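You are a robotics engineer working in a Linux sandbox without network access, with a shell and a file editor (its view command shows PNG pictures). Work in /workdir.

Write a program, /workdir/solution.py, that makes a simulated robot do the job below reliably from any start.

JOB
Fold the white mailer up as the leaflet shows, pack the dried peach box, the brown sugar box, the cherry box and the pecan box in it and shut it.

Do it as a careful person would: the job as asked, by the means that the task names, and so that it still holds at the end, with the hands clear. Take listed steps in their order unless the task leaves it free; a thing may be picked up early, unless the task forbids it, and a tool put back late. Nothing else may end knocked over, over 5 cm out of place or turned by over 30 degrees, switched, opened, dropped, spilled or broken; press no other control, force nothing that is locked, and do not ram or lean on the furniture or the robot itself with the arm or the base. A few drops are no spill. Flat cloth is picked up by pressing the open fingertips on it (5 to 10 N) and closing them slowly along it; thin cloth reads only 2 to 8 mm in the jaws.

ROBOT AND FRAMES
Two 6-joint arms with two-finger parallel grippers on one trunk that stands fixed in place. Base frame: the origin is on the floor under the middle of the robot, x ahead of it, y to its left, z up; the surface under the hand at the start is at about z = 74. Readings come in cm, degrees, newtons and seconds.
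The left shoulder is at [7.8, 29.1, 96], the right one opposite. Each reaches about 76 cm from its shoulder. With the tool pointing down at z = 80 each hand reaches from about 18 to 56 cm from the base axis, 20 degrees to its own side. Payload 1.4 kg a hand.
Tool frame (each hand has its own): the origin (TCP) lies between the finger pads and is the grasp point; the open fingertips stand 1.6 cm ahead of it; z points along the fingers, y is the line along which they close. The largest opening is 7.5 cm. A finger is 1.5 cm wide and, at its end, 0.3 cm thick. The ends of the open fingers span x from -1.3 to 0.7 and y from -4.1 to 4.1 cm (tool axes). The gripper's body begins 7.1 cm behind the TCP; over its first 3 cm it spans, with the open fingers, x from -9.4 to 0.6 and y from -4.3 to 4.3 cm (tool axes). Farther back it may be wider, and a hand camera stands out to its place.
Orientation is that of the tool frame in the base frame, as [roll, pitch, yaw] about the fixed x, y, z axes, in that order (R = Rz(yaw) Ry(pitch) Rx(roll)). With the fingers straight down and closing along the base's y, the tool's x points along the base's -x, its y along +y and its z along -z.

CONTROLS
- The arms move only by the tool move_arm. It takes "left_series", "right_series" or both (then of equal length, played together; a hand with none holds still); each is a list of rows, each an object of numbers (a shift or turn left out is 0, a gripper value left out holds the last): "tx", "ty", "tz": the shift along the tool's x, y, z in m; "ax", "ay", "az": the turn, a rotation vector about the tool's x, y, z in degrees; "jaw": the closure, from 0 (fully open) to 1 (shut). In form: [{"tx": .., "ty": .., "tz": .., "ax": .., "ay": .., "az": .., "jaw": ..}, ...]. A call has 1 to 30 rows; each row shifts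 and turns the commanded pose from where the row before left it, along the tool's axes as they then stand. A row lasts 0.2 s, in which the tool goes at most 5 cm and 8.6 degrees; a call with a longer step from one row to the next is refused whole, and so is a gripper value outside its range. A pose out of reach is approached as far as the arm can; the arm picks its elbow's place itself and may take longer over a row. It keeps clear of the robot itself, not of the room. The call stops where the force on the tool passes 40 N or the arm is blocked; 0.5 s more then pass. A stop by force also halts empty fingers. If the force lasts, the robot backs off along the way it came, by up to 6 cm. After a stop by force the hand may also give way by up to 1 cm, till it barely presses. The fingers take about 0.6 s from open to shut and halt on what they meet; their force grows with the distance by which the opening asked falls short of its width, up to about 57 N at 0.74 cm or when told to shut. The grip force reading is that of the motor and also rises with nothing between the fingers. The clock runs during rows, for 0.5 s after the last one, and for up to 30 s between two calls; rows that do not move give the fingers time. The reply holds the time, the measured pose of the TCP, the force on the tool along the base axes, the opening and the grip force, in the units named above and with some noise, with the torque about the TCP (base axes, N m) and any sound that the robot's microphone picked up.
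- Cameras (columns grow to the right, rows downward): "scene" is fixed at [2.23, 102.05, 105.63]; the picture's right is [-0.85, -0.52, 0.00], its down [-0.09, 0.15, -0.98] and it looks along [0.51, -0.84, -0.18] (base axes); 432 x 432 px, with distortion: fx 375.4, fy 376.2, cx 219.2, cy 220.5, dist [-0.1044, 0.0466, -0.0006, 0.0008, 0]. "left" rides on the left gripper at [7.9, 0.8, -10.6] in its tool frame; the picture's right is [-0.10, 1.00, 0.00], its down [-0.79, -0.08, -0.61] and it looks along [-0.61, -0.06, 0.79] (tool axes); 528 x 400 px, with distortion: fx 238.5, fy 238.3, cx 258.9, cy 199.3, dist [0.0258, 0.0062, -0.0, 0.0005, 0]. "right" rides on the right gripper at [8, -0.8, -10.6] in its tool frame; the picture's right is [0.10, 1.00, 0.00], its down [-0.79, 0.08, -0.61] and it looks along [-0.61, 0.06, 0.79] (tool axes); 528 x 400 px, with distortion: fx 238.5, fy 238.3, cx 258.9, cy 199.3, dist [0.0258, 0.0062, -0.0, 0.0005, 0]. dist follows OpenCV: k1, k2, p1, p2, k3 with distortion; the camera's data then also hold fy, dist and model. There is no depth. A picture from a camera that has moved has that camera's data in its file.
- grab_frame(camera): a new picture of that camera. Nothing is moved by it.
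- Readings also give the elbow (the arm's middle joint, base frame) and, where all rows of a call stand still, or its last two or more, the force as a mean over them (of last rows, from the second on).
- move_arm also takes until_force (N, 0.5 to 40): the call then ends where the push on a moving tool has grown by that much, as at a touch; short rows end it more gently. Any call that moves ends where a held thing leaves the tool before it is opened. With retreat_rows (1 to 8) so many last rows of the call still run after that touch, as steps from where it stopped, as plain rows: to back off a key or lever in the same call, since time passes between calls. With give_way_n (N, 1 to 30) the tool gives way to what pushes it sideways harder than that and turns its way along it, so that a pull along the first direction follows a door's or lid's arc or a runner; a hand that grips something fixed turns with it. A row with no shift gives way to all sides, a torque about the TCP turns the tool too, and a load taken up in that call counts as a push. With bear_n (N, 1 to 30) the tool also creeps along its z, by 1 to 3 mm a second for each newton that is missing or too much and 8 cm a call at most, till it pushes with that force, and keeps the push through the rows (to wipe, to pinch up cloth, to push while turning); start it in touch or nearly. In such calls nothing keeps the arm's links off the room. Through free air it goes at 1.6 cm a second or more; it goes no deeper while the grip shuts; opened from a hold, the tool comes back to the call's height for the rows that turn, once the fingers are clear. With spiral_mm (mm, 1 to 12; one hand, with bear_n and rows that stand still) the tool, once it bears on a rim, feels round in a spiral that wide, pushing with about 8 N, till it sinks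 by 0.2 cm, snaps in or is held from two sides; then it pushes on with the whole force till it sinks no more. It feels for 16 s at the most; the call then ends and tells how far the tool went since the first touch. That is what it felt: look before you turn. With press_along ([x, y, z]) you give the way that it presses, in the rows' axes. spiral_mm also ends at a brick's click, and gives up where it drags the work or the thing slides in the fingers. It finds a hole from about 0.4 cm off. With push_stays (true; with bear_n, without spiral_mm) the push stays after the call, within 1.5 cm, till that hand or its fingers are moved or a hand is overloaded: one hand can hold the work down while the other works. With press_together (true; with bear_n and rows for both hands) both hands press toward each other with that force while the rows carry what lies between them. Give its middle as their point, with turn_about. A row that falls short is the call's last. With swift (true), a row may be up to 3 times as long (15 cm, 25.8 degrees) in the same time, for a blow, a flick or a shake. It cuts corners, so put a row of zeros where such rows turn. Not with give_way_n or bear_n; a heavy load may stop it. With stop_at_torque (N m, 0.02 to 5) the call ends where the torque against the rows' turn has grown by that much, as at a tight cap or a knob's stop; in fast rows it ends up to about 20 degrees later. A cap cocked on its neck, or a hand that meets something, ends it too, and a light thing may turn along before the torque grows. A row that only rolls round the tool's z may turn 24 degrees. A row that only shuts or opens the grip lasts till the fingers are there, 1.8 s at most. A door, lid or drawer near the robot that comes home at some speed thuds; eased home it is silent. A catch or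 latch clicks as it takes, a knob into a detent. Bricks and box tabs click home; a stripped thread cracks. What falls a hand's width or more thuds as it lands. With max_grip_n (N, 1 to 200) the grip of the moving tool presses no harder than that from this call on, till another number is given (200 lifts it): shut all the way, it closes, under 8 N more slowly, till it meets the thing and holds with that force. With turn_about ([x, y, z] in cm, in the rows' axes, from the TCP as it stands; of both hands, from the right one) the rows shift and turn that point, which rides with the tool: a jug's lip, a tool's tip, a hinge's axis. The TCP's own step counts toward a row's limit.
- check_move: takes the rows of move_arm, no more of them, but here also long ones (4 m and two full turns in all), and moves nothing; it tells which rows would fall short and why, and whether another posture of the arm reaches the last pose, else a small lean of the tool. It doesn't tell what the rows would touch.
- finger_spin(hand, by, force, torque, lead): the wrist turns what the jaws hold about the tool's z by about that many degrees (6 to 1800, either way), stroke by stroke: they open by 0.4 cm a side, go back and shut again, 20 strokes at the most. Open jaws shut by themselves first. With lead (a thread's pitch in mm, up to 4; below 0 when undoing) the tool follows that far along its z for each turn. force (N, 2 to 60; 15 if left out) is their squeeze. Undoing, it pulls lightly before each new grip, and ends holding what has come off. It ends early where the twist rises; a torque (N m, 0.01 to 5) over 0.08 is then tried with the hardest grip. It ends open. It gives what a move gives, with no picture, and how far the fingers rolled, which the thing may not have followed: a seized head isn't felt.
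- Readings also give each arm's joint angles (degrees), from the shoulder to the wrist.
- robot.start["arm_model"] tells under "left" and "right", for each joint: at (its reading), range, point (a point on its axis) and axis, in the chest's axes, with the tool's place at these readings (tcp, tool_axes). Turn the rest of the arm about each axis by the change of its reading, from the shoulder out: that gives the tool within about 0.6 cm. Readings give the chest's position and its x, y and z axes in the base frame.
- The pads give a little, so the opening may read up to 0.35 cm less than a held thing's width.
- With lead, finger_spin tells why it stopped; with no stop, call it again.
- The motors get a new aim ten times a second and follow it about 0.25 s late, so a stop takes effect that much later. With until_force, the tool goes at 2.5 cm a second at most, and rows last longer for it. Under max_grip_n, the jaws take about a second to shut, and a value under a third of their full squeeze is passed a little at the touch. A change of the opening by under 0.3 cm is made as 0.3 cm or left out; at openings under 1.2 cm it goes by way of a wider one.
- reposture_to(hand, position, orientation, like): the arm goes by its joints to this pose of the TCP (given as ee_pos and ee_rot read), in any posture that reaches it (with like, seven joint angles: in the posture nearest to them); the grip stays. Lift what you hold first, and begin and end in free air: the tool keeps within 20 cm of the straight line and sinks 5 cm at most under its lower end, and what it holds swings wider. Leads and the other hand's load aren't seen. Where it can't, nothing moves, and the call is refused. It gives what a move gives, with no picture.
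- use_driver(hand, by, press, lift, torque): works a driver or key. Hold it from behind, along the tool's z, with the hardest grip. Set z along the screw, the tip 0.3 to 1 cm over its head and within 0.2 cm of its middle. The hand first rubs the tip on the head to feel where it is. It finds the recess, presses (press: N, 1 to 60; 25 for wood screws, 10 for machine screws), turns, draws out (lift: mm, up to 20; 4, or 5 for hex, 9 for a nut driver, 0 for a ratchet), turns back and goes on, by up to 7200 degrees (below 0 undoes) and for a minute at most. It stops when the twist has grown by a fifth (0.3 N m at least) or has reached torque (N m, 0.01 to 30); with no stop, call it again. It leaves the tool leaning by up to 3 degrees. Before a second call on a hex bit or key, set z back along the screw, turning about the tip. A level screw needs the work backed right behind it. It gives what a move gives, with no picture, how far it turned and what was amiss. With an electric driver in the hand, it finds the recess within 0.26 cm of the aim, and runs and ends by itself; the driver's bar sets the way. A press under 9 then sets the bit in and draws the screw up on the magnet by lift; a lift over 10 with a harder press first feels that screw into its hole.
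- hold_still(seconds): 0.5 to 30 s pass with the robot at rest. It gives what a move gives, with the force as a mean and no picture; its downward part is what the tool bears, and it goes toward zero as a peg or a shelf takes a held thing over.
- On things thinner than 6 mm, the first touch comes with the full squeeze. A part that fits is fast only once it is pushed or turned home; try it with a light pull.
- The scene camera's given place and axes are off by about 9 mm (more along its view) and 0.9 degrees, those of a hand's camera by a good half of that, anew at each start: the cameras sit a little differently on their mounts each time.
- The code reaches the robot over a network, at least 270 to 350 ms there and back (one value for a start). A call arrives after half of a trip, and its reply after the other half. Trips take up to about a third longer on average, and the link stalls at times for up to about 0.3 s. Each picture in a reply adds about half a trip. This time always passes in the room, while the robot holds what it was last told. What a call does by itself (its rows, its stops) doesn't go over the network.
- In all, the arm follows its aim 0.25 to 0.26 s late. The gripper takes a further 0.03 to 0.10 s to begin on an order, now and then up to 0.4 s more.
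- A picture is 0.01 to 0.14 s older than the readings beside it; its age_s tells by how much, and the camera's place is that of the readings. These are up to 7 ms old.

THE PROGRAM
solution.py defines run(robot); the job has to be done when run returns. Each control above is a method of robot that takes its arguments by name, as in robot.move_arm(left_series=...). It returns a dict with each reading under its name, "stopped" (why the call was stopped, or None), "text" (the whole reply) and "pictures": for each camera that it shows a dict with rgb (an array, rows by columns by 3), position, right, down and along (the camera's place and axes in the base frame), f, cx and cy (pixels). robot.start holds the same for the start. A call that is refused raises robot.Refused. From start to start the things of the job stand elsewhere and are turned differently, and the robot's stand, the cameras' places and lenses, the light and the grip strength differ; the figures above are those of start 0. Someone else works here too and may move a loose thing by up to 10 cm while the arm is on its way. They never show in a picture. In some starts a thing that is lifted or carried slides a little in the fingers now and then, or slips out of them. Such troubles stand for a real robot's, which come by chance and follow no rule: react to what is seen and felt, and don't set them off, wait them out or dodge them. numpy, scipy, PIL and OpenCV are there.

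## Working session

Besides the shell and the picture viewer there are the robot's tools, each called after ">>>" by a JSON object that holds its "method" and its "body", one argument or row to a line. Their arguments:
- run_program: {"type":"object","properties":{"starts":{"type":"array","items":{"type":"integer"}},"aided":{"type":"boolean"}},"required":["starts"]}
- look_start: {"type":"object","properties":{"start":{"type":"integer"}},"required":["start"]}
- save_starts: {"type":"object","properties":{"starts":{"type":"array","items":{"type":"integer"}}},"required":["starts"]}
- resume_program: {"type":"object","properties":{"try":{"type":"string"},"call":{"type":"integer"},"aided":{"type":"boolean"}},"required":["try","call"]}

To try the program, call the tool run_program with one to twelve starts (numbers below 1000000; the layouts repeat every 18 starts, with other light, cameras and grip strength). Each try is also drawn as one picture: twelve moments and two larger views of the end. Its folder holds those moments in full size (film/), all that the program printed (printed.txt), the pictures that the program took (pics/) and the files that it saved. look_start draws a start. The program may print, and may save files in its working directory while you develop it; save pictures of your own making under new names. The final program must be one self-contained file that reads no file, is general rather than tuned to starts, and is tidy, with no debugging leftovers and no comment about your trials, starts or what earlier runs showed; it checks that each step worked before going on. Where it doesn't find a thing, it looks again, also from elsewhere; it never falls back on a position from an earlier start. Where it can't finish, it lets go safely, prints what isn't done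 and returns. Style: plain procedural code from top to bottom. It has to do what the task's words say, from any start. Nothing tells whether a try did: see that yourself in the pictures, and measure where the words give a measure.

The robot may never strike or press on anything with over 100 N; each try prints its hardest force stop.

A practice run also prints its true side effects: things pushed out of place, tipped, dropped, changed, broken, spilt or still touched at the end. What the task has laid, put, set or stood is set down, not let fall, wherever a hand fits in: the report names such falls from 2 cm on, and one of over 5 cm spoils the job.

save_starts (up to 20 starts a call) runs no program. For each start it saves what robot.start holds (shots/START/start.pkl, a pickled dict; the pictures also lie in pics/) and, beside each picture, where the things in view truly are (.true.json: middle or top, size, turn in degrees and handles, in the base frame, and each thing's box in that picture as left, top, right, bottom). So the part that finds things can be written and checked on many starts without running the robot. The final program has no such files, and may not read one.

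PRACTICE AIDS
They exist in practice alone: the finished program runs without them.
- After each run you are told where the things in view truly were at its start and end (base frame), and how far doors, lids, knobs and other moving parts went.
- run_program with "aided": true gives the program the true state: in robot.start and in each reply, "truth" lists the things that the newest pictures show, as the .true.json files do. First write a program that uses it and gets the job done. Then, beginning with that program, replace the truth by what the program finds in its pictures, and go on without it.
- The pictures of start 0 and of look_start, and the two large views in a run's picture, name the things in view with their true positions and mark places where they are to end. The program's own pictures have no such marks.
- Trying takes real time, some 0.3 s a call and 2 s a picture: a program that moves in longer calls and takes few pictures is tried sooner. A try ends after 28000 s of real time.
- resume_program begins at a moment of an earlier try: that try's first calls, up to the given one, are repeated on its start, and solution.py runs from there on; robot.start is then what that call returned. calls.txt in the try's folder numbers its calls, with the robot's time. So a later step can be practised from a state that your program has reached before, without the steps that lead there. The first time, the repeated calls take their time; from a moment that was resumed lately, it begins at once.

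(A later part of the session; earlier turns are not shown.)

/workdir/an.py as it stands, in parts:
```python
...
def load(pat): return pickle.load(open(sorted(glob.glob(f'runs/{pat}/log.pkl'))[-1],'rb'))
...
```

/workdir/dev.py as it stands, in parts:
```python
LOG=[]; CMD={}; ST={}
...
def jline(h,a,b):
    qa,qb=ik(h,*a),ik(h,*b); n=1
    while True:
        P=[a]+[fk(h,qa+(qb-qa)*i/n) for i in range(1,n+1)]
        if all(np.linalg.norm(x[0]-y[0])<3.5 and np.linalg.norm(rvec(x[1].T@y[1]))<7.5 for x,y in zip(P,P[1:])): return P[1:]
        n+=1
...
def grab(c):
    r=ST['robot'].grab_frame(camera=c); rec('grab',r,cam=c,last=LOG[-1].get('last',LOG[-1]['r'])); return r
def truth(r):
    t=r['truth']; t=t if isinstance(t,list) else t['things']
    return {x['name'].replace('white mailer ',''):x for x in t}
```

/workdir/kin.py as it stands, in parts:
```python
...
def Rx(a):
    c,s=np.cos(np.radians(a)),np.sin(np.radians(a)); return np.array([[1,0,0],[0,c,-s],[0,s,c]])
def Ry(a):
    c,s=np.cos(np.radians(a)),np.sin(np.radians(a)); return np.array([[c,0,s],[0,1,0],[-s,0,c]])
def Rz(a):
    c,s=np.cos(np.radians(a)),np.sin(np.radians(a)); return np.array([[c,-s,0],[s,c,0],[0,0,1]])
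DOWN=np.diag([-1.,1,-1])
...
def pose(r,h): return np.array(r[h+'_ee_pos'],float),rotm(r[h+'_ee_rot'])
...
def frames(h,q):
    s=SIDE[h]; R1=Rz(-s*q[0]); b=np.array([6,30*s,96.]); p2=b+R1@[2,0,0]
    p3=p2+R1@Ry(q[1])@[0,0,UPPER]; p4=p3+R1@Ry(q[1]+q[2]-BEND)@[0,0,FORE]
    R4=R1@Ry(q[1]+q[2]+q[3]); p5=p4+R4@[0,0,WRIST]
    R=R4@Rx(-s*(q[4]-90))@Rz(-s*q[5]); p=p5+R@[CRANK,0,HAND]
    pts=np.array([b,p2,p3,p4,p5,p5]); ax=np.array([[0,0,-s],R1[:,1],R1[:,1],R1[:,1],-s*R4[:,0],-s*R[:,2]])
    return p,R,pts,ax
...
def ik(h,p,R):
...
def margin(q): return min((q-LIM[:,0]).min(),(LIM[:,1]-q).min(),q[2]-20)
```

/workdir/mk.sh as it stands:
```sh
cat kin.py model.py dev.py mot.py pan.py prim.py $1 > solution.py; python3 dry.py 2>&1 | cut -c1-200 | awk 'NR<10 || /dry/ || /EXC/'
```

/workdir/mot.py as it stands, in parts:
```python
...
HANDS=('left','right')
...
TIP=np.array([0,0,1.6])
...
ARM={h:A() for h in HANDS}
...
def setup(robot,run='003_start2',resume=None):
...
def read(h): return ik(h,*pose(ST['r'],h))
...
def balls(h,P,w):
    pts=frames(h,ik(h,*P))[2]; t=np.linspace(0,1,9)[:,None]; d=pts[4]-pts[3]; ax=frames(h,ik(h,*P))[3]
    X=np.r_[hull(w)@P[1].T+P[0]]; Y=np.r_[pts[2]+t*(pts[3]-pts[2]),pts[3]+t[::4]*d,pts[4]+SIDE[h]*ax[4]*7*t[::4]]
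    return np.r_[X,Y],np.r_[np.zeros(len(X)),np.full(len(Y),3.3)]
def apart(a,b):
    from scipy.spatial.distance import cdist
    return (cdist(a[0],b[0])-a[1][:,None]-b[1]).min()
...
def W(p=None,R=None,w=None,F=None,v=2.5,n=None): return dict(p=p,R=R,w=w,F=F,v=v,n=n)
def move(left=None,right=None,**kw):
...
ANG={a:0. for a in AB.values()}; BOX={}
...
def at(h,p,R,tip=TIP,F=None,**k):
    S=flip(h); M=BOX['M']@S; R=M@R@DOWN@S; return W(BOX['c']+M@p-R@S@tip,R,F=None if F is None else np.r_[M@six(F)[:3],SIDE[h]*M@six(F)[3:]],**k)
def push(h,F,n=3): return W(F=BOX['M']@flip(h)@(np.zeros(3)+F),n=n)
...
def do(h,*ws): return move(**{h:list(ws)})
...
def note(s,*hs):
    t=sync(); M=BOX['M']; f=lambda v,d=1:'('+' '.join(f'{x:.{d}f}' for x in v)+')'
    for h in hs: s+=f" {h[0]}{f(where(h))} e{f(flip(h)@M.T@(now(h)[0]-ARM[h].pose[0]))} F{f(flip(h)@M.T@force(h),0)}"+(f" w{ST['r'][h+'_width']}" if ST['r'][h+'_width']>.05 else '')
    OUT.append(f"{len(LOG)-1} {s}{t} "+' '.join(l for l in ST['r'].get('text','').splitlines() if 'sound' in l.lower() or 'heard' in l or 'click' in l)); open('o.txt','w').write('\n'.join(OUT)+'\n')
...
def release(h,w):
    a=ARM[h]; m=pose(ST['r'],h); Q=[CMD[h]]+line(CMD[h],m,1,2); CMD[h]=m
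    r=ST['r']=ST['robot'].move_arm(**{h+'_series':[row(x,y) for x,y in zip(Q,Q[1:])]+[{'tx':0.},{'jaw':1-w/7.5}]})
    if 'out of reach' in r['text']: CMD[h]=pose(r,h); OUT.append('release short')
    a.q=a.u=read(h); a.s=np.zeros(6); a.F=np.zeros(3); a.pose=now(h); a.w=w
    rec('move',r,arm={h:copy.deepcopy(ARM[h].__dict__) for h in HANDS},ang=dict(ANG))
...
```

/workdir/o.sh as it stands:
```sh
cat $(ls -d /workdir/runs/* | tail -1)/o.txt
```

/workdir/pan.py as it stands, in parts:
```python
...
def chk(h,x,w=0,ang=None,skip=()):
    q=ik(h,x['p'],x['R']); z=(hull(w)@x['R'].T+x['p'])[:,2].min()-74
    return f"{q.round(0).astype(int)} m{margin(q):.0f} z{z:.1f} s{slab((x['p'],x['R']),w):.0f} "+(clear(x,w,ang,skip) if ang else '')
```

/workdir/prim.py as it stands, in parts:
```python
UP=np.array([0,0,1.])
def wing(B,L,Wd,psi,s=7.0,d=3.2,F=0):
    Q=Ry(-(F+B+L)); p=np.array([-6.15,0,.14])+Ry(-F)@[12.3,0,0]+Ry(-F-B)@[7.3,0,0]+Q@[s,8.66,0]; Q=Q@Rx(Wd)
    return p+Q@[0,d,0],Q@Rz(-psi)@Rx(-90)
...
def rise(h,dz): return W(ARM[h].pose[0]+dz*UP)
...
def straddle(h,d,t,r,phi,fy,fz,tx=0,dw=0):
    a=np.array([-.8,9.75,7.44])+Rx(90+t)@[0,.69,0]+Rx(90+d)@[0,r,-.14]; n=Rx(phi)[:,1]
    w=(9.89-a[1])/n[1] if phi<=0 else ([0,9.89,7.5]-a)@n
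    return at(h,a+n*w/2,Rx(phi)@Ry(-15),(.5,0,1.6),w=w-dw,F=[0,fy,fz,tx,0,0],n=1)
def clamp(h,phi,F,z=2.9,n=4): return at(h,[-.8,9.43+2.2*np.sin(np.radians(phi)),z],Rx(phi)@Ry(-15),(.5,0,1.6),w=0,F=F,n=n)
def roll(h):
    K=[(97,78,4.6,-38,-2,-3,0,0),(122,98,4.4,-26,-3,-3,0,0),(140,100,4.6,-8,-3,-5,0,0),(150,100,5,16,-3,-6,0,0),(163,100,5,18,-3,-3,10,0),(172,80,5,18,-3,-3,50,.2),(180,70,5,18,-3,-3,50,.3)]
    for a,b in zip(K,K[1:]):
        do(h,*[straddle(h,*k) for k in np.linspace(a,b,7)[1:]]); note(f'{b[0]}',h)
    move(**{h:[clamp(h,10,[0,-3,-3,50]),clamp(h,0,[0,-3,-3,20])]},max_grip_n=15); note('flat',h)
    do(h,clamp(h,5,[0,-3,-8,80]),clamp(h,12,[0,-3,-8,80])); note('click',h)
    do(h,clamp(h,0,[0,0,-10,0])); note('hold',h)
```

```bash
cd /workdir && cat > t4.py <<'E'
for f in 'kin model dev mot pan prim'.split(): exec(open(f+'.py').read())
from scipy.spatial.distance import cdist
BOX.update(c=np.array([40,0,74.]),M=np.eye(3))
P=lambda x:(x['p'],x['R'])
for nm,a in (('clamp',clamp('left',0,0)),('clamp0',at('left',[-2,9.43,3],Ry(10),(.5,0,1.6))),('floor',at('left',[0,4,.3],Rx(-30)@Rz(-90))),('floor2',at('left',[-2,4,.3],Rx(-25)@Ry(-15))),('F',at('left',[-6.15,4,4],Rx(-30)@Rz(-90)))):
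  for phi in (18,12,0):
    b=straddle('right',150,100,5,phi,0,0); A_=balls('left',P(a),1); B_=balls('right',P(b),4); D=cdist(A_[0],B_[0])-A_[1][:,None]-B_[1]; i,j=np.unravel_index(D.argmin(),D.shape)
    print(nm,phi,round(D.min(),1),i-len(A_[0]),j-len(B_[0]),A_[0][i],B_[0][j],ik('left',*P(a)).round())
E
python3 t4.py
```

```text
clamp 18 -2.1 -1 -1 [45.01  5.84 97.34] [44.63  1.61 95.83] [ 32.  35. 105.  28.  98.  31.]
clamp 12 -0.3 -1 -1 [45.01  5.84 97.34] [44.75 -0.39 96.6 ] [ 32.  35. 105.  28.  98.  31.]
clamp 0 3.7 -1 -1 [45.01  5.84 97.34] [44.92 -4.42 97.48] [ 32.  35. 105.  28.  98.  31.]
clamp0 18 1.4 -2 -1 [49.07  7.85 93.57] [44.63  1.61 95.83] [27. 53. 75. 61. 85. 27.]
clamp0 12 3.2 -2 -1 [49.07  7.85 93.57] [44.75 -0.39 96.6 ] [27. 53. 75. 61. 85. 27.]
clamp0 0 6.9 -2 -1 [49.07  7.85 93.57] [44.92 -4.42 97.48] [27. 53. 75. 61. 85. 27.]
floor 18 -2.0 -1 -1 [45.73  5.82 94.31] [44.63  1.61 95.83] [ 31.  40. 106.  18.  65. -55.]
floor 12 0.1 -1 -1 [45.73  5.82 94.31] [44.75 -0.39 96.6 ] [ 31.  40. 106.  18.  65. -55.]
floor 0 3.5 -2005 -1476 [37.1  -0.34 84.78] [37.11 -3.79 84.47] [ 31.  40. 106.  18.  65. -55.]
floor2 18 0.9 -1 -1 [42.99  8.8  94.37] [44.63  1.61 95.83] [ 30.  35. 120.  -1.  77.  36.]
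floor2 12 3.0 -1 -1 [42.99  8.8  94.37] [44.75 -0.39 96.6 ] [ 30.  35. 120.  -1.  77.  36.]
floor2 0 7.1 -1 -1 [42.99  8.8  94.37] [44.92 -4.42 97.48] [ 30.  35. 120.  -1.  77.  36.]
F 18 0.4 -1 -2 [39.16  5.36 98.28] [41.92 -0.61 95.78] [ 37.  26. 120.  15.  66. -49.]
F 12 1.6 -1 -1 [39.16  5.36 98.28] [44.75 -0.39 96.6 ] [ 37.  26. 120.  15.  66. -49.]
F 0 3.9 -2017 -2012 [36.75 -0.34 88.48] [36.49 -3.87 86.79] [ 37.  26. 120.  15.  66. -49.]
```

```bash
cd /workdir && cat > e20.py <<'E'
def main(robot):
    setup(robot,resume=('064',129)); h='right'; o='left'
    move(**{k:W(ARM[k].pose[0]-[0,8,0],F=np.array([0,-2,-2.]),n=12) for k in HANDS}); note('back',o,h)
    release(o,2); G=lambda **k:at(o,[-1.5,9.45,4],Ry(-32),(.5,0,1.6),**k); do(o,G(n=5)); move(left=[G(w=0,n=4),G(F=[0,2,-10],n=3)],max_grip_n=200); note('re',o)
    roll(h); release(h,4); release(o,4); move(**{k:[rise(k,9),at(k,[-2,18,14],Ry(-15))] for k in HANDS},max_grip_n=200); grab('scene'); note('end')
E
sh mk.sh e20.py
```

```text
ARMS 136 5 6 1.2
ARMS 137 0 6 1.2
dry ok 147
```

>>> {"method": "resume_program", "body": {
  "try": "064_start2",
  "call": 129,
  "aided": true
}}

```text
start 2: the program ran to its end; ended at 392 s after 20 calls; force stops 0; side effects: none; picture: runs/065_start2/film.png
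truly, at the start (base frame, cm): white mailer middle [39.0, 1.5, 74.1], turned -98.0 degrees; dried peach box middle [56.1, 38.4, 75.2], turned -106.0 degrees; white mailer inside top [39.4, 1.5, 74.3], turned -98.0 degrees; brown sugar box middle [49.1, -33.2, 75.2], turned 78.0 degrees; cherry box middle [35.1, 34.0, 75.0], turned 117.0 degrees; pecan box middle [29.1, -28.4, 75.0], turned 1.0 degrees; white mailer left front ear middle [31.1, 15.0, 74.1], turned to -0.0 degrees (shut 90.0, open 0.0); white mailer right front ear middle [27.8, -9.3, 74.1], turned to -0.0 degrees (shut 90.0, open 0.0); white mailer left outer wall middle [40.9, 14.9, 74.1], turned to 0.0 degrees (shut 90.0, open 0.0); white mailer left wall top middle [41.4, 18.8, 74.1], turned to 0.0 degrees (shut 90.0, open 0.0); white mailer front wall middle [29.4, 2.8, 74.1], turned to 0.0 degrees (shut 90.0, open 0.0); white mailer left inner wall middle [41.9, 22.7, 74.1], turned to 0.0 degrees (shut 90.0, open 0.0); white mailer right outer wall middle [37.2, -11.9, 74.1], turned to -0.0 degrees (shut 90.0, open 0.0); white mailer right wall top middle [36.7, -15.8, 74.1], turned to 0.0 degrees (shut 90.0, open 0.0); white mailer right inner wall middle [36.2, -19.7, 74.1], turned to 0.0 degrees (shut 90.0, open 0.0); white mailer left back ear middle [50.3, 12.4, 74.1], turned to 0.0 degrees (shut 90.0, open 0.0)
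truly, at the end (base frame, cm): white mailer middle [40.6, 0.4, 74.1], turned -86.0 degrees; dried peach box middle [56.1, 38.4, 75.2], turned -106.0 degrees; white mailer inside top [41.0, 0.4, 74.3], turned -86.0 degrees; brown sugar box middle [49.1, -33.2, 75.2], turned 78.0 degrees; cherry box middle [35.1, 34.0, 75.0], turned 117.0 degrees; pecan box middle [29.1, -28.4, 75.0], turned 1.0 degrees; white mailer left wall top middle [40.0, 9.9, 81.5], turned to 81.8 degrees (shut 90.0, open 0.0); white mailer right wall top middle [41.2, -9.1, 81.5], turned to 80.5 degrees (shut 90.0, open 0.0); white mailer left outer wall middle [39.9, 10.2, 77.8], turned to 89.7 degrees (shut 90.0, open 0.0); white mailer left front ear middle [36.6, 9.6, 77.7], turned to 89.6 degrees (shut 90.0, open 0.0); white mailer left inner wall middle [40.0, 9.5, 78.0], turned to 97.6 degrees (shut 90.0, open 0.0); white mailer right outer wall middle [41.3, -9.5, 77.8], turned to 89.7 degrees (shut 90.0, open 0.0); white mailer left lid wing middle [49.8, 12.3, 86.3], turned to 20.8 degrees (shut 90.0, open 0.0); white mailer right lid wing middle [51.9, -10.3, 85.6], turned to 1.3 degrees (shut 90.0, open 0.0); white mailer right front ear middle [37.9, -9.4, 77.7], turned to 89.6 degrees (shut 90.0, open 0.0); white mailer right inner wall middle [41.2, -8.8, 78.0], turned to 98.9 degrees (shut 90.0, open 0.0)
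truly, parts that move: white mailer left front ear turns from 90 (shut) to 0 (open) degrees: -0 at the start, -0 to 90.9 on the way, 89.6 at the end; white mailer right front ear turns from 90 (shut) to 0 (open) degrees: -0 at the start, -40 to 169.1 on the way, 89.6 at the end; white mailer left outer wall turns from 90 (shut) to 0 (open) degrees: 0 at the start, 0 to 90.4 on the way, 89.7 at the end; white mailer left wall top turns from 90 (shut) to 0 (open) degrees: 0 at the start, 0 to 81.9 on the way, 81.8 at the end; white mailer front wall turns from 90 (shut) to 0 (open) degrees: 0 at the start, 0 to 90.3 on the way, 90.1 at the end; white mailer left inner wall turns from 90 (shut) to 0 (open) degrees: 0 at the start, 0 to 109.4 on the way, 97.6 at the end; white mailer right outer wall turns from 90 (shut) to 0 (open) degrees: -0 at the start, -2 to 90.4 on the way, 89.7 at the end; white mailer right wall top turns from 90 (shut) to 0 (open) degrees: 0 at the start, -0.1 to 99.5 on the way, 80.5 at the end
```

```bash
cd /workdir && sh o.sh
```

```text
130 back l(-0.6 9.4 2.7) e(-0.1 -0.0 -0.3) F(-0 -2 -1) w0.93 r(-0.8 8.9 4.6) e(-0.7 0.8 -1.1) F(0 1 -1) w7.5 rfe=89 rO=87 rt=81 rI=28 M[40.4, -0.2, 74.1] 3 t0 
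133 re l(-1.3 9.3 4.2) e(-0.2 -0.1 -0.0) F(0 2 -10) w0.88 lt=81 lI=99 rt=82 rI=27 
134 122 r(-1.1 7.8 3.6) e(-0.7 0.1 -0.5) F(0 -2 -2) w4.97 rfe=90 rO=90 rt=99 rI=30 M[40.4, -0.1, 74.1] 3 t0 
135 140 r(-1.0 8.1 2.7) e(-0.7 0.1 -1.1) F(-1 -2 -0) w3.85 rbe=90 rI=48 
136 150 r(-1.1 9.0 2.0) e(-0.7 0.4 -1.8) F(-1 -4 3) w4.4 rI=61 
left the tool
138 163 r(-1.2 9.3 2.3) e(-0.7 0.0 -0.9) F(0 -3 3) w3.7 lt=82 lI=98 rfe=91 rbe=92 rt=82 rI=84 M[40.5, 0.0, 74.3] 3 t1 
left the tool
left the tool
141 172 r(-1.2 9.8 2.5) e(-0.6 -0.1 -0.7) F(-0 -1 3) w2.83 rfe=90 rbe=90 rt=70 rI=104 M[40.5, 0.3, 74.2] 4 t0 
142 180 r(-1.1 10.0 2.6) e(-0.7 -0.0 -0.6) F(0 -2 2) w2.2 rI=110 M[40.6, 0.3, 74.2] 4 t0 
143 flat r(-1.1 9.5 2.4) e(-0.8 0.0 -0.6) F(0 -2 -1) w0.93 rfe=90 rbe=90 rt=78 rI=103 
144 click r(-1.1 9.9 2.4) e(-0.7 -0.1 -0.6) F(-1 -1 1) w1.5 rt=80 rI=100 M[40.6, 0.4, 74.2] 4 t0 heard: click, click
145 hold r(-0.9 9.5 2.1) e(-0.6 0.1 -0.9) F(-0 1 -6) w0.9 
149 end lI=98 rO=90 rI=99 
```

```bash
cd /workdir && python3 -c "
import cv2
a=cv2.imread('runs/065_start2/film/'+sorted(__import__('os').listdir('runs/065_start2/film'))[-1]); print(a.shape)
cv2.imwrite('v/a.png',cv2.resize(a[150:320,90:330],None,fx=3.5,fy=3.5,interpolation=cv2.INTER_CUBIC))"; ls v; python3 -c "
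import json;t=json.load(open('/workdir/shots/2/pics/000_scene.true.json')) if 0 else None
import glob,json
seen={}
for f in glob.glob('/workdir/shots/*/pics/*.true.json'):
    t=json.load(open(f)); t=t if isinstance(t,list) else t['things']
    for x in t: seen.setdefault(x['name'],x)
print(list(seen)); 
for k in seen:
    if 'lid' in k or 'tuck' in k: print(seen[k])"
```

```text
(400, 640, 3)
a.png
mosaic.png
s1.png
s2.png
['white mailer', 'dried peach box', 'white mailer inside', 'brown sugar box', 'cherry box', 'pecan box', 'white mailer left front ear', 'white mailer front wall', 'white mailer left outer wall', 'white mailer left wall top', 'white mailer left inner wall', 'white mailer left back ear', 'white mailer right front ear', 'white mailer back wall', 'white mailer right outer wall', 'white mailer right wall top', 'white mailer left lid wing', 'white mailer lid', 'white mailer right inner wall', 'white mailer right back ear', 'white mailer right lid wing', 'white mailer tuck flap', 'screw band', 'jam jar']
{'name': 'white mailer left lid wing', 'centre': [49.8, 18.8, 74.1], 'handles': [[50.5, 21.8, 74.1]], 'moves': 'turns', 'axis': [0.98, 0.17, 0.0], 'pivot': [50.1, 16.0, 74.1], 'now': 0.0, 'shut_open': [90.0, 0.0], 'box': [184, 247, 223, 261]}
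{'name': 'white mailer lid', 'centre': [51.8, 7.5, 74.1], 'moves': 'turns', 'axis': [0.17, -0.98, 0.0], 'pivot': [45.9, 6.5, 74.1], 'now': -0.0, 'shut_open': [90.0, 0.0], 'box': [181, 217, 224, 248]}
{'name': 'white mailer right lid wing', 'centre': [56.0, -20.4, 74.1], 'handles': [[56.6, -23.4, 74.1]], 'moves': 'turns', 'axis': [-0.97, 0.22, 0.0], 'pivot': [56.5, -17.7, 74.1], 'now': 0.0, 'shut_open': [90.0, 0.0], 'box': [250, 223, 277, 236]}
{'name': 'white mailer tuck flap', 'centre': [55.6, 3.0, 74.1], 'handles': [[58.1, 2.8, 74.1]], 'moves': 'turns', 'axis': [-0.07, -1.0, 0.0], 'pivot': [52.3, 3.2, 74.1], 'now': -0.0, 'shut_open': [90.0, 0.0], 'box': [183, 230, 222, 247]}
```

View /workdir/v/a.png

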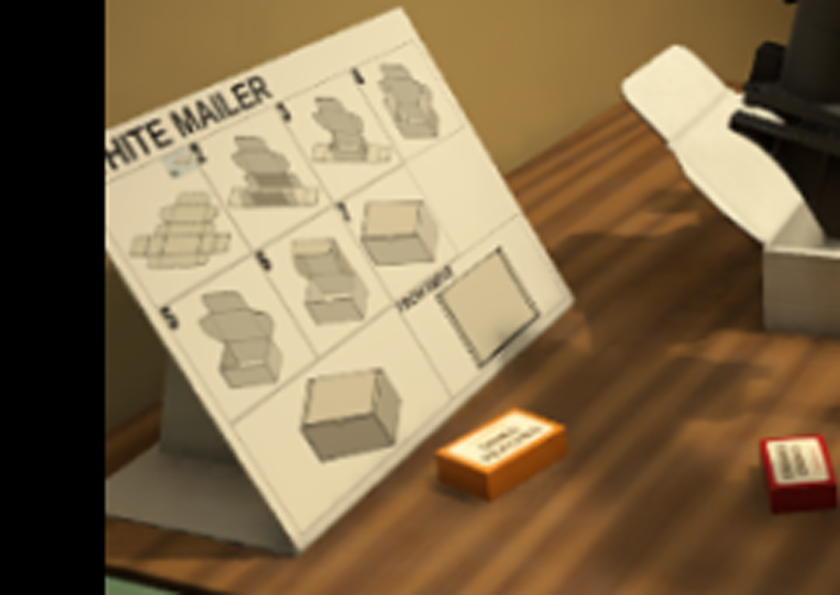

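```bash
cd /workdir && cat > t4.py <<'E'
for f in 'kin model dev mot pan prim'.split(): exec(open(f+'.py').read())
SH=dict(F=90,B=90,**{s+k:90 for s in 'lr' for k in ('fe','be','O','t','I')})
h='left'
for c in ((40,0),(32,0),(34,10)):
  BOX.update(c=np.array([*c,74.]),M=np.eye(3))
  for psi,s,d in ((10,7,3.5),(30,6.5,3.5)):
    print(c,psi)
    for L,Wd in ((-45,25),(-45,40),(-30,90),(-30,140),(-10,140),(-10,150),(10,150)):
        print('  ',L,Wd,chk(h,at(h,*wing(90,L,Wd,psi,s,d)),.2,dict(SH,L=L,lW=Wd),('lW',)))
E
python3 t4.py
```

```text
(40, 0) 10
   -45 25 [  3  39  93  19  28 -14] m26 z10.0 s23 
   -45 40 [  8  29 103  11  45  -2] m43 z12.9 s21 
   -30 90 [ 36  15 116   4 117  25] m59 z14.6 s14 
   -30 140 [ 46  78 -19 114 149  93] m-39 z10.8 s18 
   -10 140 [ 52  70  35 112 159 122] m-24 z7.6 s16 cam-F:1.0
   -10 150 [ 50  84 -30 137 153 139] m-50 z7.2 s19 body-T:1.0 cam-rO:0.8 cam-rt:0.6 cam-rI:0.6
   10 150 [ 55  91 -12 154 156 178] m-66 z4.3 s15 cam-F:0.5 body-T:1.0 cam-rfe:0.0 cam-rO:0.3 cam-rt:-0.1 rod-rt:0.8 cam-rI:-0.2 rod-rI:0.8
(40, 0) 30
   -45 25 [  7  57  53  70  38 -36] m18 z12.5 s27 
   -45 40 [ 10  45  70  54  50 -17] m34 z13.2 s24 
   -30 90 [ 31  26  93  35 105  28] m53 z14.5 s17 
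   -30 140 [ 40  75 -31 111 131  86] m-51 z13.7 s21 fin-T:0.9 body-T:0.2
   -10 140 [ 46  57  48  90 142 100] m-2 z12.3 s17 fin-T:0.9 body-T:0.2
   -10 150 [ 46  76 -14 118 140 114] m-34 z11.8 s20 fin-L:0.6 body-L:0.8 fin-T:0.2 body-T:-0.6
   10 150 [ 52  61  51 101 150 137] m-19 z8.5 s17 fin-L:0.6 body-L:0.8 fin-T:0.2 body-T:-0.6
(32, 0) 10
   -45 25 [  4  24 118   8  29 -13] m27 z10.0 s15 
   -45 40 [  9  14 125   3  46   0] m44 z12.9 s13 
   -30 90 [ 45   3 130   7 123  33] m45 z14.6 s6 
   -30 140 [ 53  63  44 108 145 105] m-20 z10.8 s10 
   -10 140 [ 60  59  61 112 153 137] m-24 z7.6 s9 cam-F:1.0
   -10 150 [ 58  76  31 135 147 147] m-47 z7.2 s11 body-T:1.0 cam-rO:0.8 cam-rt:0.6 cam-rI:0.6
   10 150 [  64   74   50  138  147 -179] m-61 z4.3 s7 cam-F:0.5 body-T:1.0 cam-rfe:0.0 cam-rO:0.3 cam-rt:-0.1 rod-rt:0.8 cam-rI:-0.2 rod-rI:0.8
(32, 0) 30
   -45 25 [  8  36  90  52  38 -34] m36 z12.5 s19 
   -45 40 [ 12  27  99  41  50 -15] m47 z13.2 s17 
   -30 90 [ 38  12 111  33 108  34] m55 z14.5 s10 
   -30 140 [ 47  61  38 105 129  93] m-17 z13.7 s13 fin-T:0.9 body-T:0.2
   -10 140 [ 54  45  71  89 140 112] m-1 z12.3 s9 fin-T:0.9 body-T:0.2
   -10 150 [ 53  58  51 106 136 124] m-18 z11.8 s12 fin-L:0.6 body-L:0.8 fin-T:0.2 body-T:-0.6
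   10 150 [ 61  52  71 102 145 149] m-31 z8.5 s9 fin-L:0.6 body-L:0.8 fin-T:0.2 body-T:-0.6
(34, 10) 10
   -45 25 [-11  35  99  47  25 -45] m23 z10.0 s17 
   -45 40 [ -7  20 115  24  38 -22] m36 z12.9 s15 
   -30 90 [ 26  -7 141  -1 109  17] m34 z14.6 s8 
   -30 140 [ 42  40  83  76 150  87] m12 z10.8 s12 
   -10 140 [ 49  38  96  79 160 116] m2 z7.6 s11 cam-F:1.0
   -10 150 [ 48  51  78 103 155 136] m-18 z7.2 s13 body-T:1.0 cam-rO:0.8 cam-rt:0.6 cam-rI:0.6
   10 150 [ 54  55  87 116 157 177] m-59 z4.3 s9 cam-F:0.5 body-T:1.0 cam-rfe:0.0 cam-rO:0.3 cam-rt:-0.1 rod-rt:0.8 cam-rI:-0.2 rod-rI:0.8
(34, 10) 30
   -45 25 [ -6  45  75  75  39 -56] m13 z12.5 s21 
   -45 40 [ -3  32  90  57  48 -34] m31 z13.2 s19 
   -30 90 [ 21   5 120  27 100  19] m55 z14.5 s12 
   -30 140 [ 35  41  74  80 132  79] m8 z13.7 s15 fin-T:0.9 body-T:0.2
   -10 140 [ 42  28  99  64 143  93] m24 z12.3 s11 fin-T:0.9 body-T:0.2
   -10 150 [ 42  38  85  81 142 109] m7 z11.8 s14 fin-L:0.6 body-L:0.8 fin-T:0.2 body-T:-0.6
   10 150 [ 49  33 101  76 151 132] m-14 z8.5 s11 fin-L:0.6 body-L:0.8 fin-T:0.2 body-T:-0.6
```

```bash
cd /workdir && cat > t4.py <<'E'
for f in 'kin model dev mot pan prim'.split(): exec(open(f+'.py').read())
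SH=dict(F=90,B=90,**{s+k:90 for s in 'lr' for k in ('fe','be','O','t','I')})
h='left'; P=lambda x:(x['p'],x['R'])
def T(c,L,Wd,psi,s=7,d=4.2):
    BOX.update(c=np.array([c,0,74.]),M=np.eye(3)); X={k:at(k,*wing(90,L,Wd,psi,s,d)) for k in HANDS}
    print(c,L,Wd,psi,chk(h,X[h],.2,dict(SH,L=L,lW=Wd),('lW',)),'arms %.1f'%apart(*[balls(k,P(X[k]),.2) for k in HANDS]),frames(h,ik(h,*P(X[h])))[2][3])
for c in (30,35,40):
    for psi in (45,55): T(c,-45,38,psi)
for c in (35,40,46):
    for L in (-20,0,20,35,45): T(c,L,92,53)
E
python3 t4.py
```

```text
30 -45 38 45 [ 14  36  82  66  54 -25] m22 z13.9 s19  arms 17.0 [ 46.76  19.57 111.18]
30 -45 38 55 [ 16  46  65  81  58 -28] m7 z14.0 s22 fin-T:1.0 arms 13.7 [ 50.2   16.91 110.76]
35 -45 38 45 [ 13  49  60  76  54 -27] m12 z13.9 s24  arms 17.0 [ 51.9   19.55 111.17]
35 -45 38 55 [ 15  66  28  99  59 -30] m-11 z14.0 s26 fin-T:1.0 arms 13.7 [ 55.33  16.92 110.73]
40 -45 38 45 [ 12  73  -5  98  54 -28] m-25 z13.9 s28  arms 17.0 [ 52.7   20.43 118.48]
40 -45 38 55 [ 13  75 -35 106  59 -32] m-55 z14.0 s31 fin-T:1.0 arms 13.7 [ 43.48  21.01 125.6 ]
35 -20 92 53 [ 34  24  91  52 100  34] m36 z15.3 s15 fin-T:0.6 arms 2.3 [ 37.04   9.22 115.36]
35 0 92 53 [ 43   7 120  25 115  38] m55 z14.1 s7 fin-T:0.6 arms 1.5 [ 26.94  10.62 112.17]
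35 20 92 53 [ 54   2 143  -6 134  39] m32 z10.0 s2 fin-T:0.6 arms 1.4 [ 19.04  12.19 105.76]
35 35 92 53 [ 62  13 156 -43 148  32] m19 z4.2 s0 fin-T:0.6 arms 2.7 [14.86 13.55 98.89]
35 45 92 53 [ 66  33 160 -83 156  20] m5 z0.5 s0 fin-T:0.6 arms 5.6 [12.93 14.59 92.83]
40 -20 92 53 [30 33 77 56 99 31] m32 z15.3 s19 fin-T:0.6 arms 3.1 [ 41.91   9.16 115.35]
40 0 92 53 [ 37  15 111  24 112  33] m64 z14.1 s11 fin-T:0.6 arms 2.6 [ 31.54  10.51 112.04]
40 20 92 53 [ 46   9 137 -12 128  32] m38 z10.0 s7 fin-T:0.6 arms 2.9 [ 23.22  12.09 105.33]
40 35 92 53 [ 52  18 150 -50 140  24] m25 z4.2 s5 fin-T:0.6 arms 4.6 [18.77 13.39 98.15]
40 45 92 53 [ 56  36 154 -86 146  14] m2 z0.5 s2 fin-T:0.6 arms 7.0 [16.76 14.17 92.17]
46 -20 92 53 [27 48 52 65 99 27] m23 z15.3 s24 fin-T:0.6 arms 3.8 [ 47.8    9.09 115.33]
46 0 92 53 [ 32  25  98  26 110  29] m62 z14.1 s17 fin-T:0.6 arms 3.6 [ 37.19  10.34 111.93]
46 20 92 53 [ 39  17 127 -13 123  26] m48 z10.0 s13 fin-T:0.6 arms 4.2 [ 28.54  11.79 105.  ]
46 35 92 53 [ 44  25 141 -51 132  18] m34 z4.2 s10 fin-T:0.6 arms 5.9 [23.86 12.9  97.68]
46 45 92 53 [ 46  38 145 -82 137  10] m6 z0.5 s8 fin-T:0.6 arms 7.8 [21.79 13.48 91.83]
```

```bash
cd /workdir && cat >> prim.py <<'E'
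GOODS=(('dried peach box','left',5.2,2.4,0),('brown sugar box','right',5.2,2.4,0),('cherry box','left',4.6,2.1,2.4),('pecan box','right',4.6,2.1,2.4))
def jmove(h,x): move(**{h:[W(p,R,w=x['w'],n=1) for p,R in jline(h,ARM[h].pose,(x['p'],x['R']))]})
def pack(T):
    for name,h,w,t,z in GOODS:
        g=T[name]; c=np.r_[g['centre'][:2],74.9]
        R=max((Rz(g['yaw']+k)@Ry(-22)@DOWN for k in (0,180)),key=lambda R:margin(ik(h,c-R@TIP,R))); p=c-R@TIP
        jmove(h,W(p+9*UP,R,w=7.5)); do(h,W(p+3*UP),W(p,v=.7)); move(**{h:W(w=0,n=5)},max_grip_n=15); note('got',h)
        do(h,rise(h,10)); P=lambda dz,**k:at(h,[.6,3.3,.28+.9+z+dz],Ry(-22),**k)
        jmove(h,P(10-z)); do(h,P(1.5,v=1.5),P(0,v=.4),push(h,-2*UP)); note('put',h); release(h,w+.7); do(h,rise(h,10)); do(h,at(h,[0,20,14],Ry(-22)))
PS=48
def both(f): return move(**{h:f(h) for h in HANDS})
def lidpt(L,s,y=0,T=0,r=0): return np.array([6.15,y,7.44])+Ry(-90-L)@[s,0,0]+Ry(-90-L-T)@[r,0,-.14]
def wings():
    L=ANG['L']+ANG['B']-90
    def G(h,L,Wd,d=4.2,off=0,back=0,**k):
        p,R=wing(90,L,Wd,PS,6.8,d); return at(h,p+R@[0,off,back],R,**k)
    off={h:4.2*np.tan(np.radians(38-ANG[h[0]+'W'])) for h in HANDS}
    both(lambda h:[G(h,L,38,8,off[h]*.8,2,w=7.5),G(h,L,38,4.2,off[h]*.8,v=1)]); note('around',*HANDS)
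    move(**{h:[G(h,L,38,4.2,off[h]*.8,w=2.5,n=2),G(h,L,38,w=0,n=4),W(n=2)] for h in HANDS},max_grip_n=200); note('grip',*HANDS)
    c0=BOX['c']; M=BOX['M']; K=[(L,38,0,0,0),(-30,92,2,-2,0),(0,95,5,-3,-4),(20,95,8,-3,-8),(39,93,10,-4,-8)]
    for a,b in zip(K,K[1:]):
        ws={h:[] for h in HANDS}
        for k in np.linspace(a,b,11)[1:]:
            BOX.update(c=c0+[k[2],0,0],M=M)
            for h in HANDS: ws[h].append(G(h,k[0],k[1],F=[0,0,k[3],0,k[4],0],n=1))
        move(**ws); note(f'{b[0]}',*HANDS)
    h='right'; release(h,2); do(h,G(h,30,90,back=5),at(h,[-8,18,20],Ry(-50))); note('rfree')
    R=Rx(-30)@Ry(-5); do(h,at(h,lidpt(38,9,3)+[3,4,7],R,w=0),at(h,lidpt(36,9,3)+UP,R),at(h,lidpt(39,9,3),R,F=-2*UP,n=3)); note('on',h)
    h='left'; release(h,2); do(h,G(h,36,90,back=5),at(h,[-12,20,14],Ry(-60)),at(h,[-10,20,20],Ry(-20))); note('lfree')
    h='right'; do(h,*[at(h,lidpt(a,9,3),R,F=-3*UP,n=1) for a in range(42,91,4)],push(h,-10*UP)); grab('scene'); note('down',h)
E
cat > e20.py <<'E'
def main(robot):
    setup(robot,resume=('065',145)); T=truth(LOG[0]['r']); T.update(truth(LOG[1]['r']))
    c=BOX['c']; Q=BOX['M'].T
    both(lambda h:W([31,0,74.3]+Q@(ARM[h].pose[0]-c),Q@ARM[h].pose[1],F=np.zeros(3),n=10)); note('moved')
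    for h in HANDS: release(h,4)
    move(**{k:[rise(k,9),at(k,[0,20,14],Ry(-15))] for k in HANDS},max_grip_n=200); note('free')
    pack(T); grab('scene'); note('packed'); wings()
E
sh mk.sh e20.py; python3 -c "
import pickle
t=pickle.load(open('/workdir/runs/065_start2/log.pkl','rb'))[0]['r']['truth']; t=t if isinstance(t,list) else t['things']
print([x for x in t if x['name'].endswith('box')][:2])"
```

```text
SLAB 146 left [32.07 10.65 78.58] 1.5441530554903196
SLAB 146 left [31.58 10.25 78.94] 0.9621229828103832
SLAB 146 left [31.08  9.85 79.29] 0.3737714895983668
SLAB 146 left [30.56  9.45 79.65] 0.0
SLAB 146 left [30.02  9.03 80.  ] 0.0
SLAB 146 left [29.47  8.61 80.35] 0.0
SLAB 146 left [28.9   8.18 80.69] 0.0
SLAB 146 right [30.35 -8.25 79.42] 1.3143369024884421
SLAB 149 left [29.16  7.88 83.43] 0.0
dry ok 200
[{'name': 'dried peach box', 'centre': [56.1, 38.4, 75.2], 'size': [8.0, 5.2, 2.4], 'yaw': -106.0, 'tilt': 0, 'foot_top_z': [74.0, 76.4]}, {'name': 'brown sugar box', 'centre': [49.1, -33.2, 75.2], 'size': [8.0, 5.2, 2.4], 'yaw': 78.0, 'tilt': 0, 'foot_top_z': [74.0, 76.4]}]
```

```bash
cd /workdir && cat >> prim.py <<'E'
def shift(c):
    G=lambda h,z,**k:at(h,[-1,9.45,z],Ry(-5),**k)
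    both(lambda h:[G(h,11,w=3),G(h,5.5,v=1.5)]); move(**{h:G(h,5.5,w=0,n=4) for h in HANDS},max_grip_n=15); note('walls',*HANDS)
    BOX.update(c=np.r_[c,74.],M=np.eye(3)); both(lambda h:G(h,5.5,n=10)); note('moved',*HANDS)
    for h in HANDS: release(h,3)
    move(**{k:[rise(k,7),at(k,[2,22,18],Ry(-5))] for k in HANDS},max_grip_n=200); grab('scene'); note('free')
E
cat > e20.py <<'E'
def main(robot):
    setup(robot,resume=('065',149)); T=truth(LOG[0]['r']); T.update(truth(LOG[1]['r']))
    pack(T); grab('scene'); note('packed'); shift((31,0)); wings()
E
sh mk.sh e20.py
```

```text
SLAB 178 right [ 28.55 -28.3   82.98] 0.4128811041743461
SLAB 178 right [ 28.43 -28.31  80.91] 0.0
SLAB 178 right [ 28.35 -28.32  78.91] 0.0
SLAB 178 right [ 28.32 -28.33  78.31] 0.0
SLAB 178 right [ 28.3  -28.33  77.7 ] 0.0
SLAB 178 right [ 28.27 -28.33  77.1 ] 0.0
SLAB 178 right [ 28.25 -28.34  76.5 ] 0.0
SLAB 178 right [ 28.22 -28.34  75.9 ] 0.0
SLAB 179 right [ 28.22 -28.34  75.9 ] 0.0
dry ok 207
```

```bash
cd /workdir && python3 - <<'E'
s=open('prim.py').read()
s=s.replace("Rz(g['yaw']+k)@Ry(-22)@DOWN","Rz(g['yaw']+k)@Ry(-12)@DOWN").replace("; p=c-R@TIP\n","; p=c-R@TIP+1.2*np.cross(R[:,1],-UP)\n").replace("at(h,[.6,3.3,.28+.9+z+dz],Ry(-22)","at(h,[-.6,3.3,.28+.9+z+dz],Ry(-12)")
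open('prim.py','w').write(s)
E
sh mk.sh e20.py
```

```text
SLAB 178 right [ 27.43 -28.34  80.81] 0.6448460747006095
SLAB 178 right [ 27.35 -28.35  78.8 ] 0.0
SLAB 178 right [ 27.33 -28.35  78.2 ] 0.0
SLAB 178 right [ 27.3  -28.36  77.6 ] 0.0
SLAB 178 right [ 27.28 -28.36  77.  ] 0.0
SLAB 178 right [ 27.25 -28.36  76.4 ] 0.0
SLAB 178 right [ 27.23 -28.37  75.8 ] 0.0
SLAB 179 right [ 27.23 -28.37  75.8 ] 0.0
SLAB 179 right [ 27.23 -28.37  75.8 ] 0.0
dry ok 207
```

```bash
cd /workdir && python3 - <<'E'
s=open('prim.py').read()
s=s.replace("Rz(g['yaw']+k)@Ry(-12)@DOWN","Rz(g['yaw']+k)@Ry(-2 if z else -20)@DOWN").replace("+1.2*np.cross(R[:,1],-UP)","").replace("at(h,[-.6,3.3,.28+.9+z+dz],Ry(-12)","at(h,[0 if z else .5,3.3,.28+.9+z+dz],Ry(-2 if z else -20)")
open('prim.py','w').write(s)
E
sh mk.sh e20.py
```

```text
ARMS 196 9 10 1.2
ARMS 197 9 10 0.2
ARMS 198 0 10 0.3
ARMS 199 0 10 1.5
SLAB 204 left [32.61  8.65 86.53] 0.5292771658949427
SLAB 204 left [31.74 10.33 86.77] 0.0
SLAB 204 left [30.84 12.28 87.16] 0.0
SLAB 204 left [29.88 14.17 87.58] 0.0
SLAB 204 left [28.92 16.05 88.01] 0.0
dry ok 207
```

>>> {"method": "resume_program", "body": {
  "try": "065_start2",
  "call": 149,
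  "aided": true
}}

```text
start 2: the program ran to its end; ended at 461 s after 26 calls; force stops 0; side effects: gift left dust is still touched; gift flap is still touched; gift cherries was dropped, not set down; cherry box was let fall 5 cm into its place; picture: runs/066_start2/film.png
truly, at the start (base frame, cm): white mailer middle [39.0, 1.5, 74.1], turned -98.0 degrees; dried peach box middle [56.1, 38.4, 75.2], turned -106.0 degrees; white mailer inside top [39.4, 1.5, 74.3], turned -98.0 degrees; brown sugar box middle [49.1, -33.2, 75.2], turned 78.0 degrees; cherry box middle [35.1, 34.0, 75.0], turned 117.0 degrees; pecan box middle [29.1, -28.4, 75.0], turned 1.0 degrees; white mailer left front ear middle [31.1, 15.0, 74.1], turned to -0.0 degrees (shut 90.0, open 0.0); white mailer right front ear middle [27.8, -9.3, 74.1], turned to -0.0 degrees (shut 90.0, open 0.0); white mailer left outer wall middle [40.9, 14.9, 74.1], turned to 0.0 degrees (shut 90.0, open 0.0); white mailer left wall top middle [41.4, 18.8, 74.1], turned to 0.0 degrees (shut 90.0, open 0.0); white mailer front wall middle [29.4, 2.8, 74.1], turned to 0.0 degrees (shut 90.0, open 0.0); white mailer left inner wall middle [41.9, 22.7, 74.1], turned to 0.0 degrees (shut 90.0, open 0.0); white mailer right outer wall middle [37.2, -11.9, 74.1], turned to -0.0 degrees (shut 90.0, open 0.0); white mailer right wall top middle [36.7, -15.8, 74.1], turned to 0.0 degrees (shut 90.0, open 0.0); white mailer right inner wall middle [36.2, -19.7, 74.1], turned to 0.0 degrees (shut 90.0, open 0.0); white mailer left back ear middle [50.3, 12.4, 74.1], turned to 0.0 degrees (shut 90.0, open 0.0)
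truly, at the end (base frame, cm): white mailer middle [27.6, -27.6, 74.4], turned -19.0 degrees; dried peach box middle [40.2, 4.4, 75.2], turned -178.0 degrees; white mailer inside top [27.8, -27.2, 74.6], turned -19.0 degrees; brown sugar box middle [30.7, -28.9, 75.7], turned 69.0 degrees; cherry box middle [27.6, -16.8, 75.0], turned -111.0 degrees; pecan box middle [37.9, -35.5, 75.0], turned 70.0 degrees; white mailer lid middle [29.3, -23.2, 87.8], turned to 8.0 degrees (shut 90.0, open 0.0); white mailer right lid wing middle [40.1, -26.9, 87.7], turned to -1.5 degrees (shut 90.0, open 0.0); white mailer tuck flap middle [29.5, -22.6, 96.4], turned to -43.4 degrees (shut 90.0, open 0.0); white mailer left lid wing middle [18.4, -19.6, 87.8], turned to 5.5 degrees (shut 90.0, open 0.0); white mailer right wall top middle [36.6, -30.9, 81.7], turned to 80.9 degrees (shut 90.0, open 0.0); white mailer right outer wall middle [36.9, -30.9, 78.0], turned to 89.7 degrees (shut 90.0, open 0.0); white mailer right inner wall middle [36.2, -30.7, 78.2], turned to 98.5 degrees (shut 90.0, open 0.0); white mailer back wall middle [29.6, -21.9, 78.3], turned to 91.0 degrees (shut 90.0, open 0.0); white mailer right back ear middle [37.7, -27.7, 77.9], turned to 89.6 degrees (shut 90.0, open 0.0); white mailer left wall top middle [18.6, -24.6, 81.8], turned to 82.8 degrees (shut 90.0, open 0.0)
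truly, parts that move: white mailer left front ear turns from 90 (shut) to 0 (open) degrees: -0 at the start, -0 to 89.9 on the way, 89.6 at the end; white mailer right front ear turns from 90 (shut) to 0 (open) degrees: -0 at the start, -0 to 91.4 on the way, 89.6 at the end; white mailer left outer wall turns from 90 (shut) to 0 (open) degrees: 0 at the start, 0 to 90.3 on the way, 89.7 at the end; white mailer left wall top turns from 90 (shut) to 0 (open) degrees: 0 at the start, 0 to 82.8 on the way, 82.8 at the end; white mailer front wall turns from 90 (shut) to 0 (open) degrees: 0 at the start, 0 to 90.3 on the way, 90.1 at the end; white mailer left inner wall turns from 90 (shut) to 0 (open) degrees: 0 at the start, 0 to 99.1 on the way, 96.6 at the end; white mailer right outer wall turns from 90 (shut) to 0 (open) degrees: -0 at the start, -0 to 90.4 on the way, 89.7 at the end; white mailer right wall top turns from 90 (shut) to 0 (open) degrees: 0 at the start, 0 to 99.5 on the way, 80.9 at the end
REACH 175 left [ 26.25 -17.3   83.97] [ 63.47  56.08  52.23  69.94  90.76 116.46]
REACH 175 left [ 26.25 -17.3   86.47] [ 63.37  55.66  47.26  75.38  90.76 116.36]
REACH 175 left [ 26.25 -17.3   88.97] [ 63.27  56.31  40.36  81.63  90.76 116.24]
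REACH 175 left [ 26.25 -17.3   91.47] [ 63.22  59.16  29.31  89.91  90.76 116.2 ]
REACH 176 left [ 24.07 -17.74  91.22] [ 66.49  59.79  28.23  92.23  92.61 121.34]
```

```bash
cd /workdir && sh o.sh
```

```text
152 got l(17.7 37.0 0.3) e(-0.4 0.2 -0.6) F(-0 -0 1) w5.1 L=-46 rO=90 rI=99 
155 put l(19.3 15.4 1.3) e(-0.5 0.5 0.1) F(1 -1 -4) w5.1 B=91 L=-55 lW=16 M[27.7, -17.3, 74.1] 21 t0 
161 got r(2.5 25.1 0.8) e(0.1 -0.1 -0.1) F(-0 -0 1) w5.12 lI=97 lW=19 rt=81 M[27.8, -19.6, 74.1] 52 t0 
164 put r(-0.1 2.9 1.2) e(-0.5 -0.4 0.0) F(1 1 -3) w5.12 
170 got l(46.5 27.8 0.4) e(-0.3 0.5 -0.5) F(-1 -1 5) w4.55 L=-45 
173 put l(9.0 4.9 5.9) e(0.7 -1.0 2.3) F(-3 0 -9) w4.55 L=14 T=-104 lt=83 lI=97 lW=-2 rW=-2 M[27.7, -27.4, 74.1] 69 t0 
EXC 175 AssertionError() main:431>pack:401>do:210>move:161
```

```bash
cd /workdir && python3 - <<'E'
s=open('prim.py').read()
s=s.replace("jmove(h,P(10-z)); do(h,P(1.5,v=1.5)","jmove(h,at(h,[-1,27,11.5],Ry(-2 if z else -20))); do(h,P(10-z),P(1.5,v=1.5)").replace("do(h,at(h,[0,20,14],Ry(-22)))","do(h,at(h,[-1,27,14],Ry(-15)))")
s=s.replace("at(h,[-12,20,14],Ry(-60)),at(h,[-10,20,20],Ry(-20))","at(h,[-7,20,16],Ry(-60)),at(h,[-7,22,22],Ry(-20))").replace("(0,95,5,-3,-4),(20,95,8,-3,-8),(39,93","(0,91,5,-3,-4),(20,91,8,-3,-8),(39,91").replace("(-30,92,2","(-30,90,2")
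open('prim.py','w').write(s)
E
sed -i 's/    pack(T);/    both(lambda h:at(h,[-1,27,14],Ry(-15))); pack(T);/' e20.py
sh mk.sh e20.py
```

```text
SLAB 205 left [32.61  8.65 86.53] 0.5292771658949427
SLAB 205 left [32.57 10.71 87.27] 0.503256790579826
SLAB 205 left [32.49 13.05 88.18] 1.0866330650209264
SLAB 205 left [32.36 15.42 89.12] 1.0052051862023268
SLAB 205 left [32.89 17.11 91.17] 1.549570564088473
dry ok 208
```

>>> {"method": "resume_program", "body": {
  "try": "065_start2",
  "call": 149,
  "aided": true
}}

```text
start 2: the program ran to its end; ended at 531 s after 53 calls; force stops 0; side effects: gift left dust is still touched; picture: runs/067_start2/film.png
truly, at the start (base frame, cm): white mailer middle [39.0, 1.5, 74.1], turned -98.0 degrees; dried peach box middle [56.1, 38.4, 75.2], turned -106.0 degrees; white mailer inside top [39.4, 1.5, 74.3], turned -98.0 degrees; brown sugar box middle [49.1, -33.2, 75.2], turned 78.0 degrees; cherry box middle [35.1, 34.0, 75.0], turned 117.0 degrees; pecan box middle [29.1, -28.4, 75.0], turned 1.0 degrees; white mailer left front ear middle [31.1, 15.0, 74.1], turned to -0.0 degrees (shut 90.0, open 0.0); white mailer right front ear middle [27.8, -9.3, 74.1], turned to -0.0 degrees (shut 90.0, open 0.0); white mailer left outer wall middle [40.9, 14.9, 74.1], turned to 0.0 degrees (shut 90.0, open 0.0); white mailer left wall top middle [41.4, 18.8, 74.1], turned to 0.0 degrees (shut 90.0, open 0.0); white mailer front wall middle [29.4, 2.8, 74.1], turned to 0.0 degrees (shut 90.0, open 0.0); white mailer left inner wall middle [41.9, 22.7, 74.1], turned to 0.0 degrees (shut 90.0, open 0.0); white mailer right outer wall middle [37.2, -11.9, 74.1], turned to -0.0 degrees (shut 90.0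, open 0.0); white mailer right wall top middle [36.7, -15.8, 74.1], turned to 0.0 degrees (shut 90.0, open 0.0); white mailer right inner wall middle [36.2, -19.7, 74.1], turned to 0.0 degrees (shut 90.0, open 0.0); white mailer left back ear middle [50.3, 12.4, 74.1], turned to 0.0 degrees (shut 90.0, open 0.0)
truly, at the end (base frame, cm): white mailer middle [39.3, 1.2, 75.4], turned -87.0 degrees; dried peach box middle [41.3, 5.2, 76.3], turned -178.0 degrees; white mailer inside top [39.7, 1.3, 75.5], turned -87.0 degrees; cherry box middle [42.5, 4.8, 78.4], turned -177.0 degrees; white mailer left lid wing middle [40.9, 10.1, 84.4], turned to 88.7 degrees (shut 90.0, open 0.0); white mailer left wall top middle [40.3, 10.8, 82.6], turned to 82.0 degrees (shut 90.0, open 0.0); white mailer left front ear middle [36.2, 10.6, 79.5], turned to 89.6 degrees (shut 90.0, open 0.0); white mailer left inner wall middle [39.6, 10.4, 79.1], turned to 97.4 degrees (shut 90.0, open 0.0); white mailer left outer wall middle [39.5, 11.1, 79.0], turned to 89.7 degrees (shut 90.0, open 0.0); white mailer right front ear middle [37.2, -8.4, 79.5], turned to 89.6 degrees (shut 90.0, open 0.0); white mailer right lid wing middle [41.9, -7.4, 84.4], turned to 88.4 degrees (shut 90.0, open 0.0); white mailer right wall top middle [41.3, -8.2, 82.6], turned to 80.8 degrees (shut 90.0, open 0.0); white mailer lid middle [43.6, 1.5, 86.0], turned to 50.9 degrees (shut 90.0, open 0.0); white mailer right inner wall middle [40.6, -7.9, 79.1], turned to 98.5 degrees (shut 90.0, open 0.0); white mailer front wall middle [34.0, 0.9, 80.2], turned to 90.1 degrees (shut 90.0, open 0.0); white mailer right outer wall middle [40.6, -8.6, 79.0], turned to 89.7 degrees (shut 90.0, open 0.0)
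truly, parts that move: white mailer left front ear turns from 90 (shut) to 0 (open) degrees: -0 at the start, -0 to 89.9 on the way, 89.6 at the end; white mailer right front ear turns from 90 (shut) to 0 (open) degrees: -0 at the start, -0 to 90 on the way, 89.6 at the end; white mailer left outer wall turns from 90 (shut) to 0 (open) degrees: 0 at the start, 0 to 90.3 on the way, 89.7 at the end; white mailer left wall top turns from 90 (shut) to 0 (open) degrees: 0 at the start, 0 to 82 on the way, 82 at the end; white mailer front wall turns from 90 (shut) to 0 (open) degrees: 0 at the start, 0 to 90.1 on the way, 90.1 at the end; white mailer left inner wall turns from 90 (shut) to 0 (open) degrees: 0 at the start, 0 to 98.4 on the way, 97.4 at the end; white mailer right outer wall turns from 90 (shut) to 0 (open) degrees: -0 at the start, -0 to 90.3 on the way, 89.7 at the end; white mailer right wall top turns from 90 (shut) to 0 (open) degrees: 0 at the start, 0 to 80.8 on the way, 80.8 at the end
```

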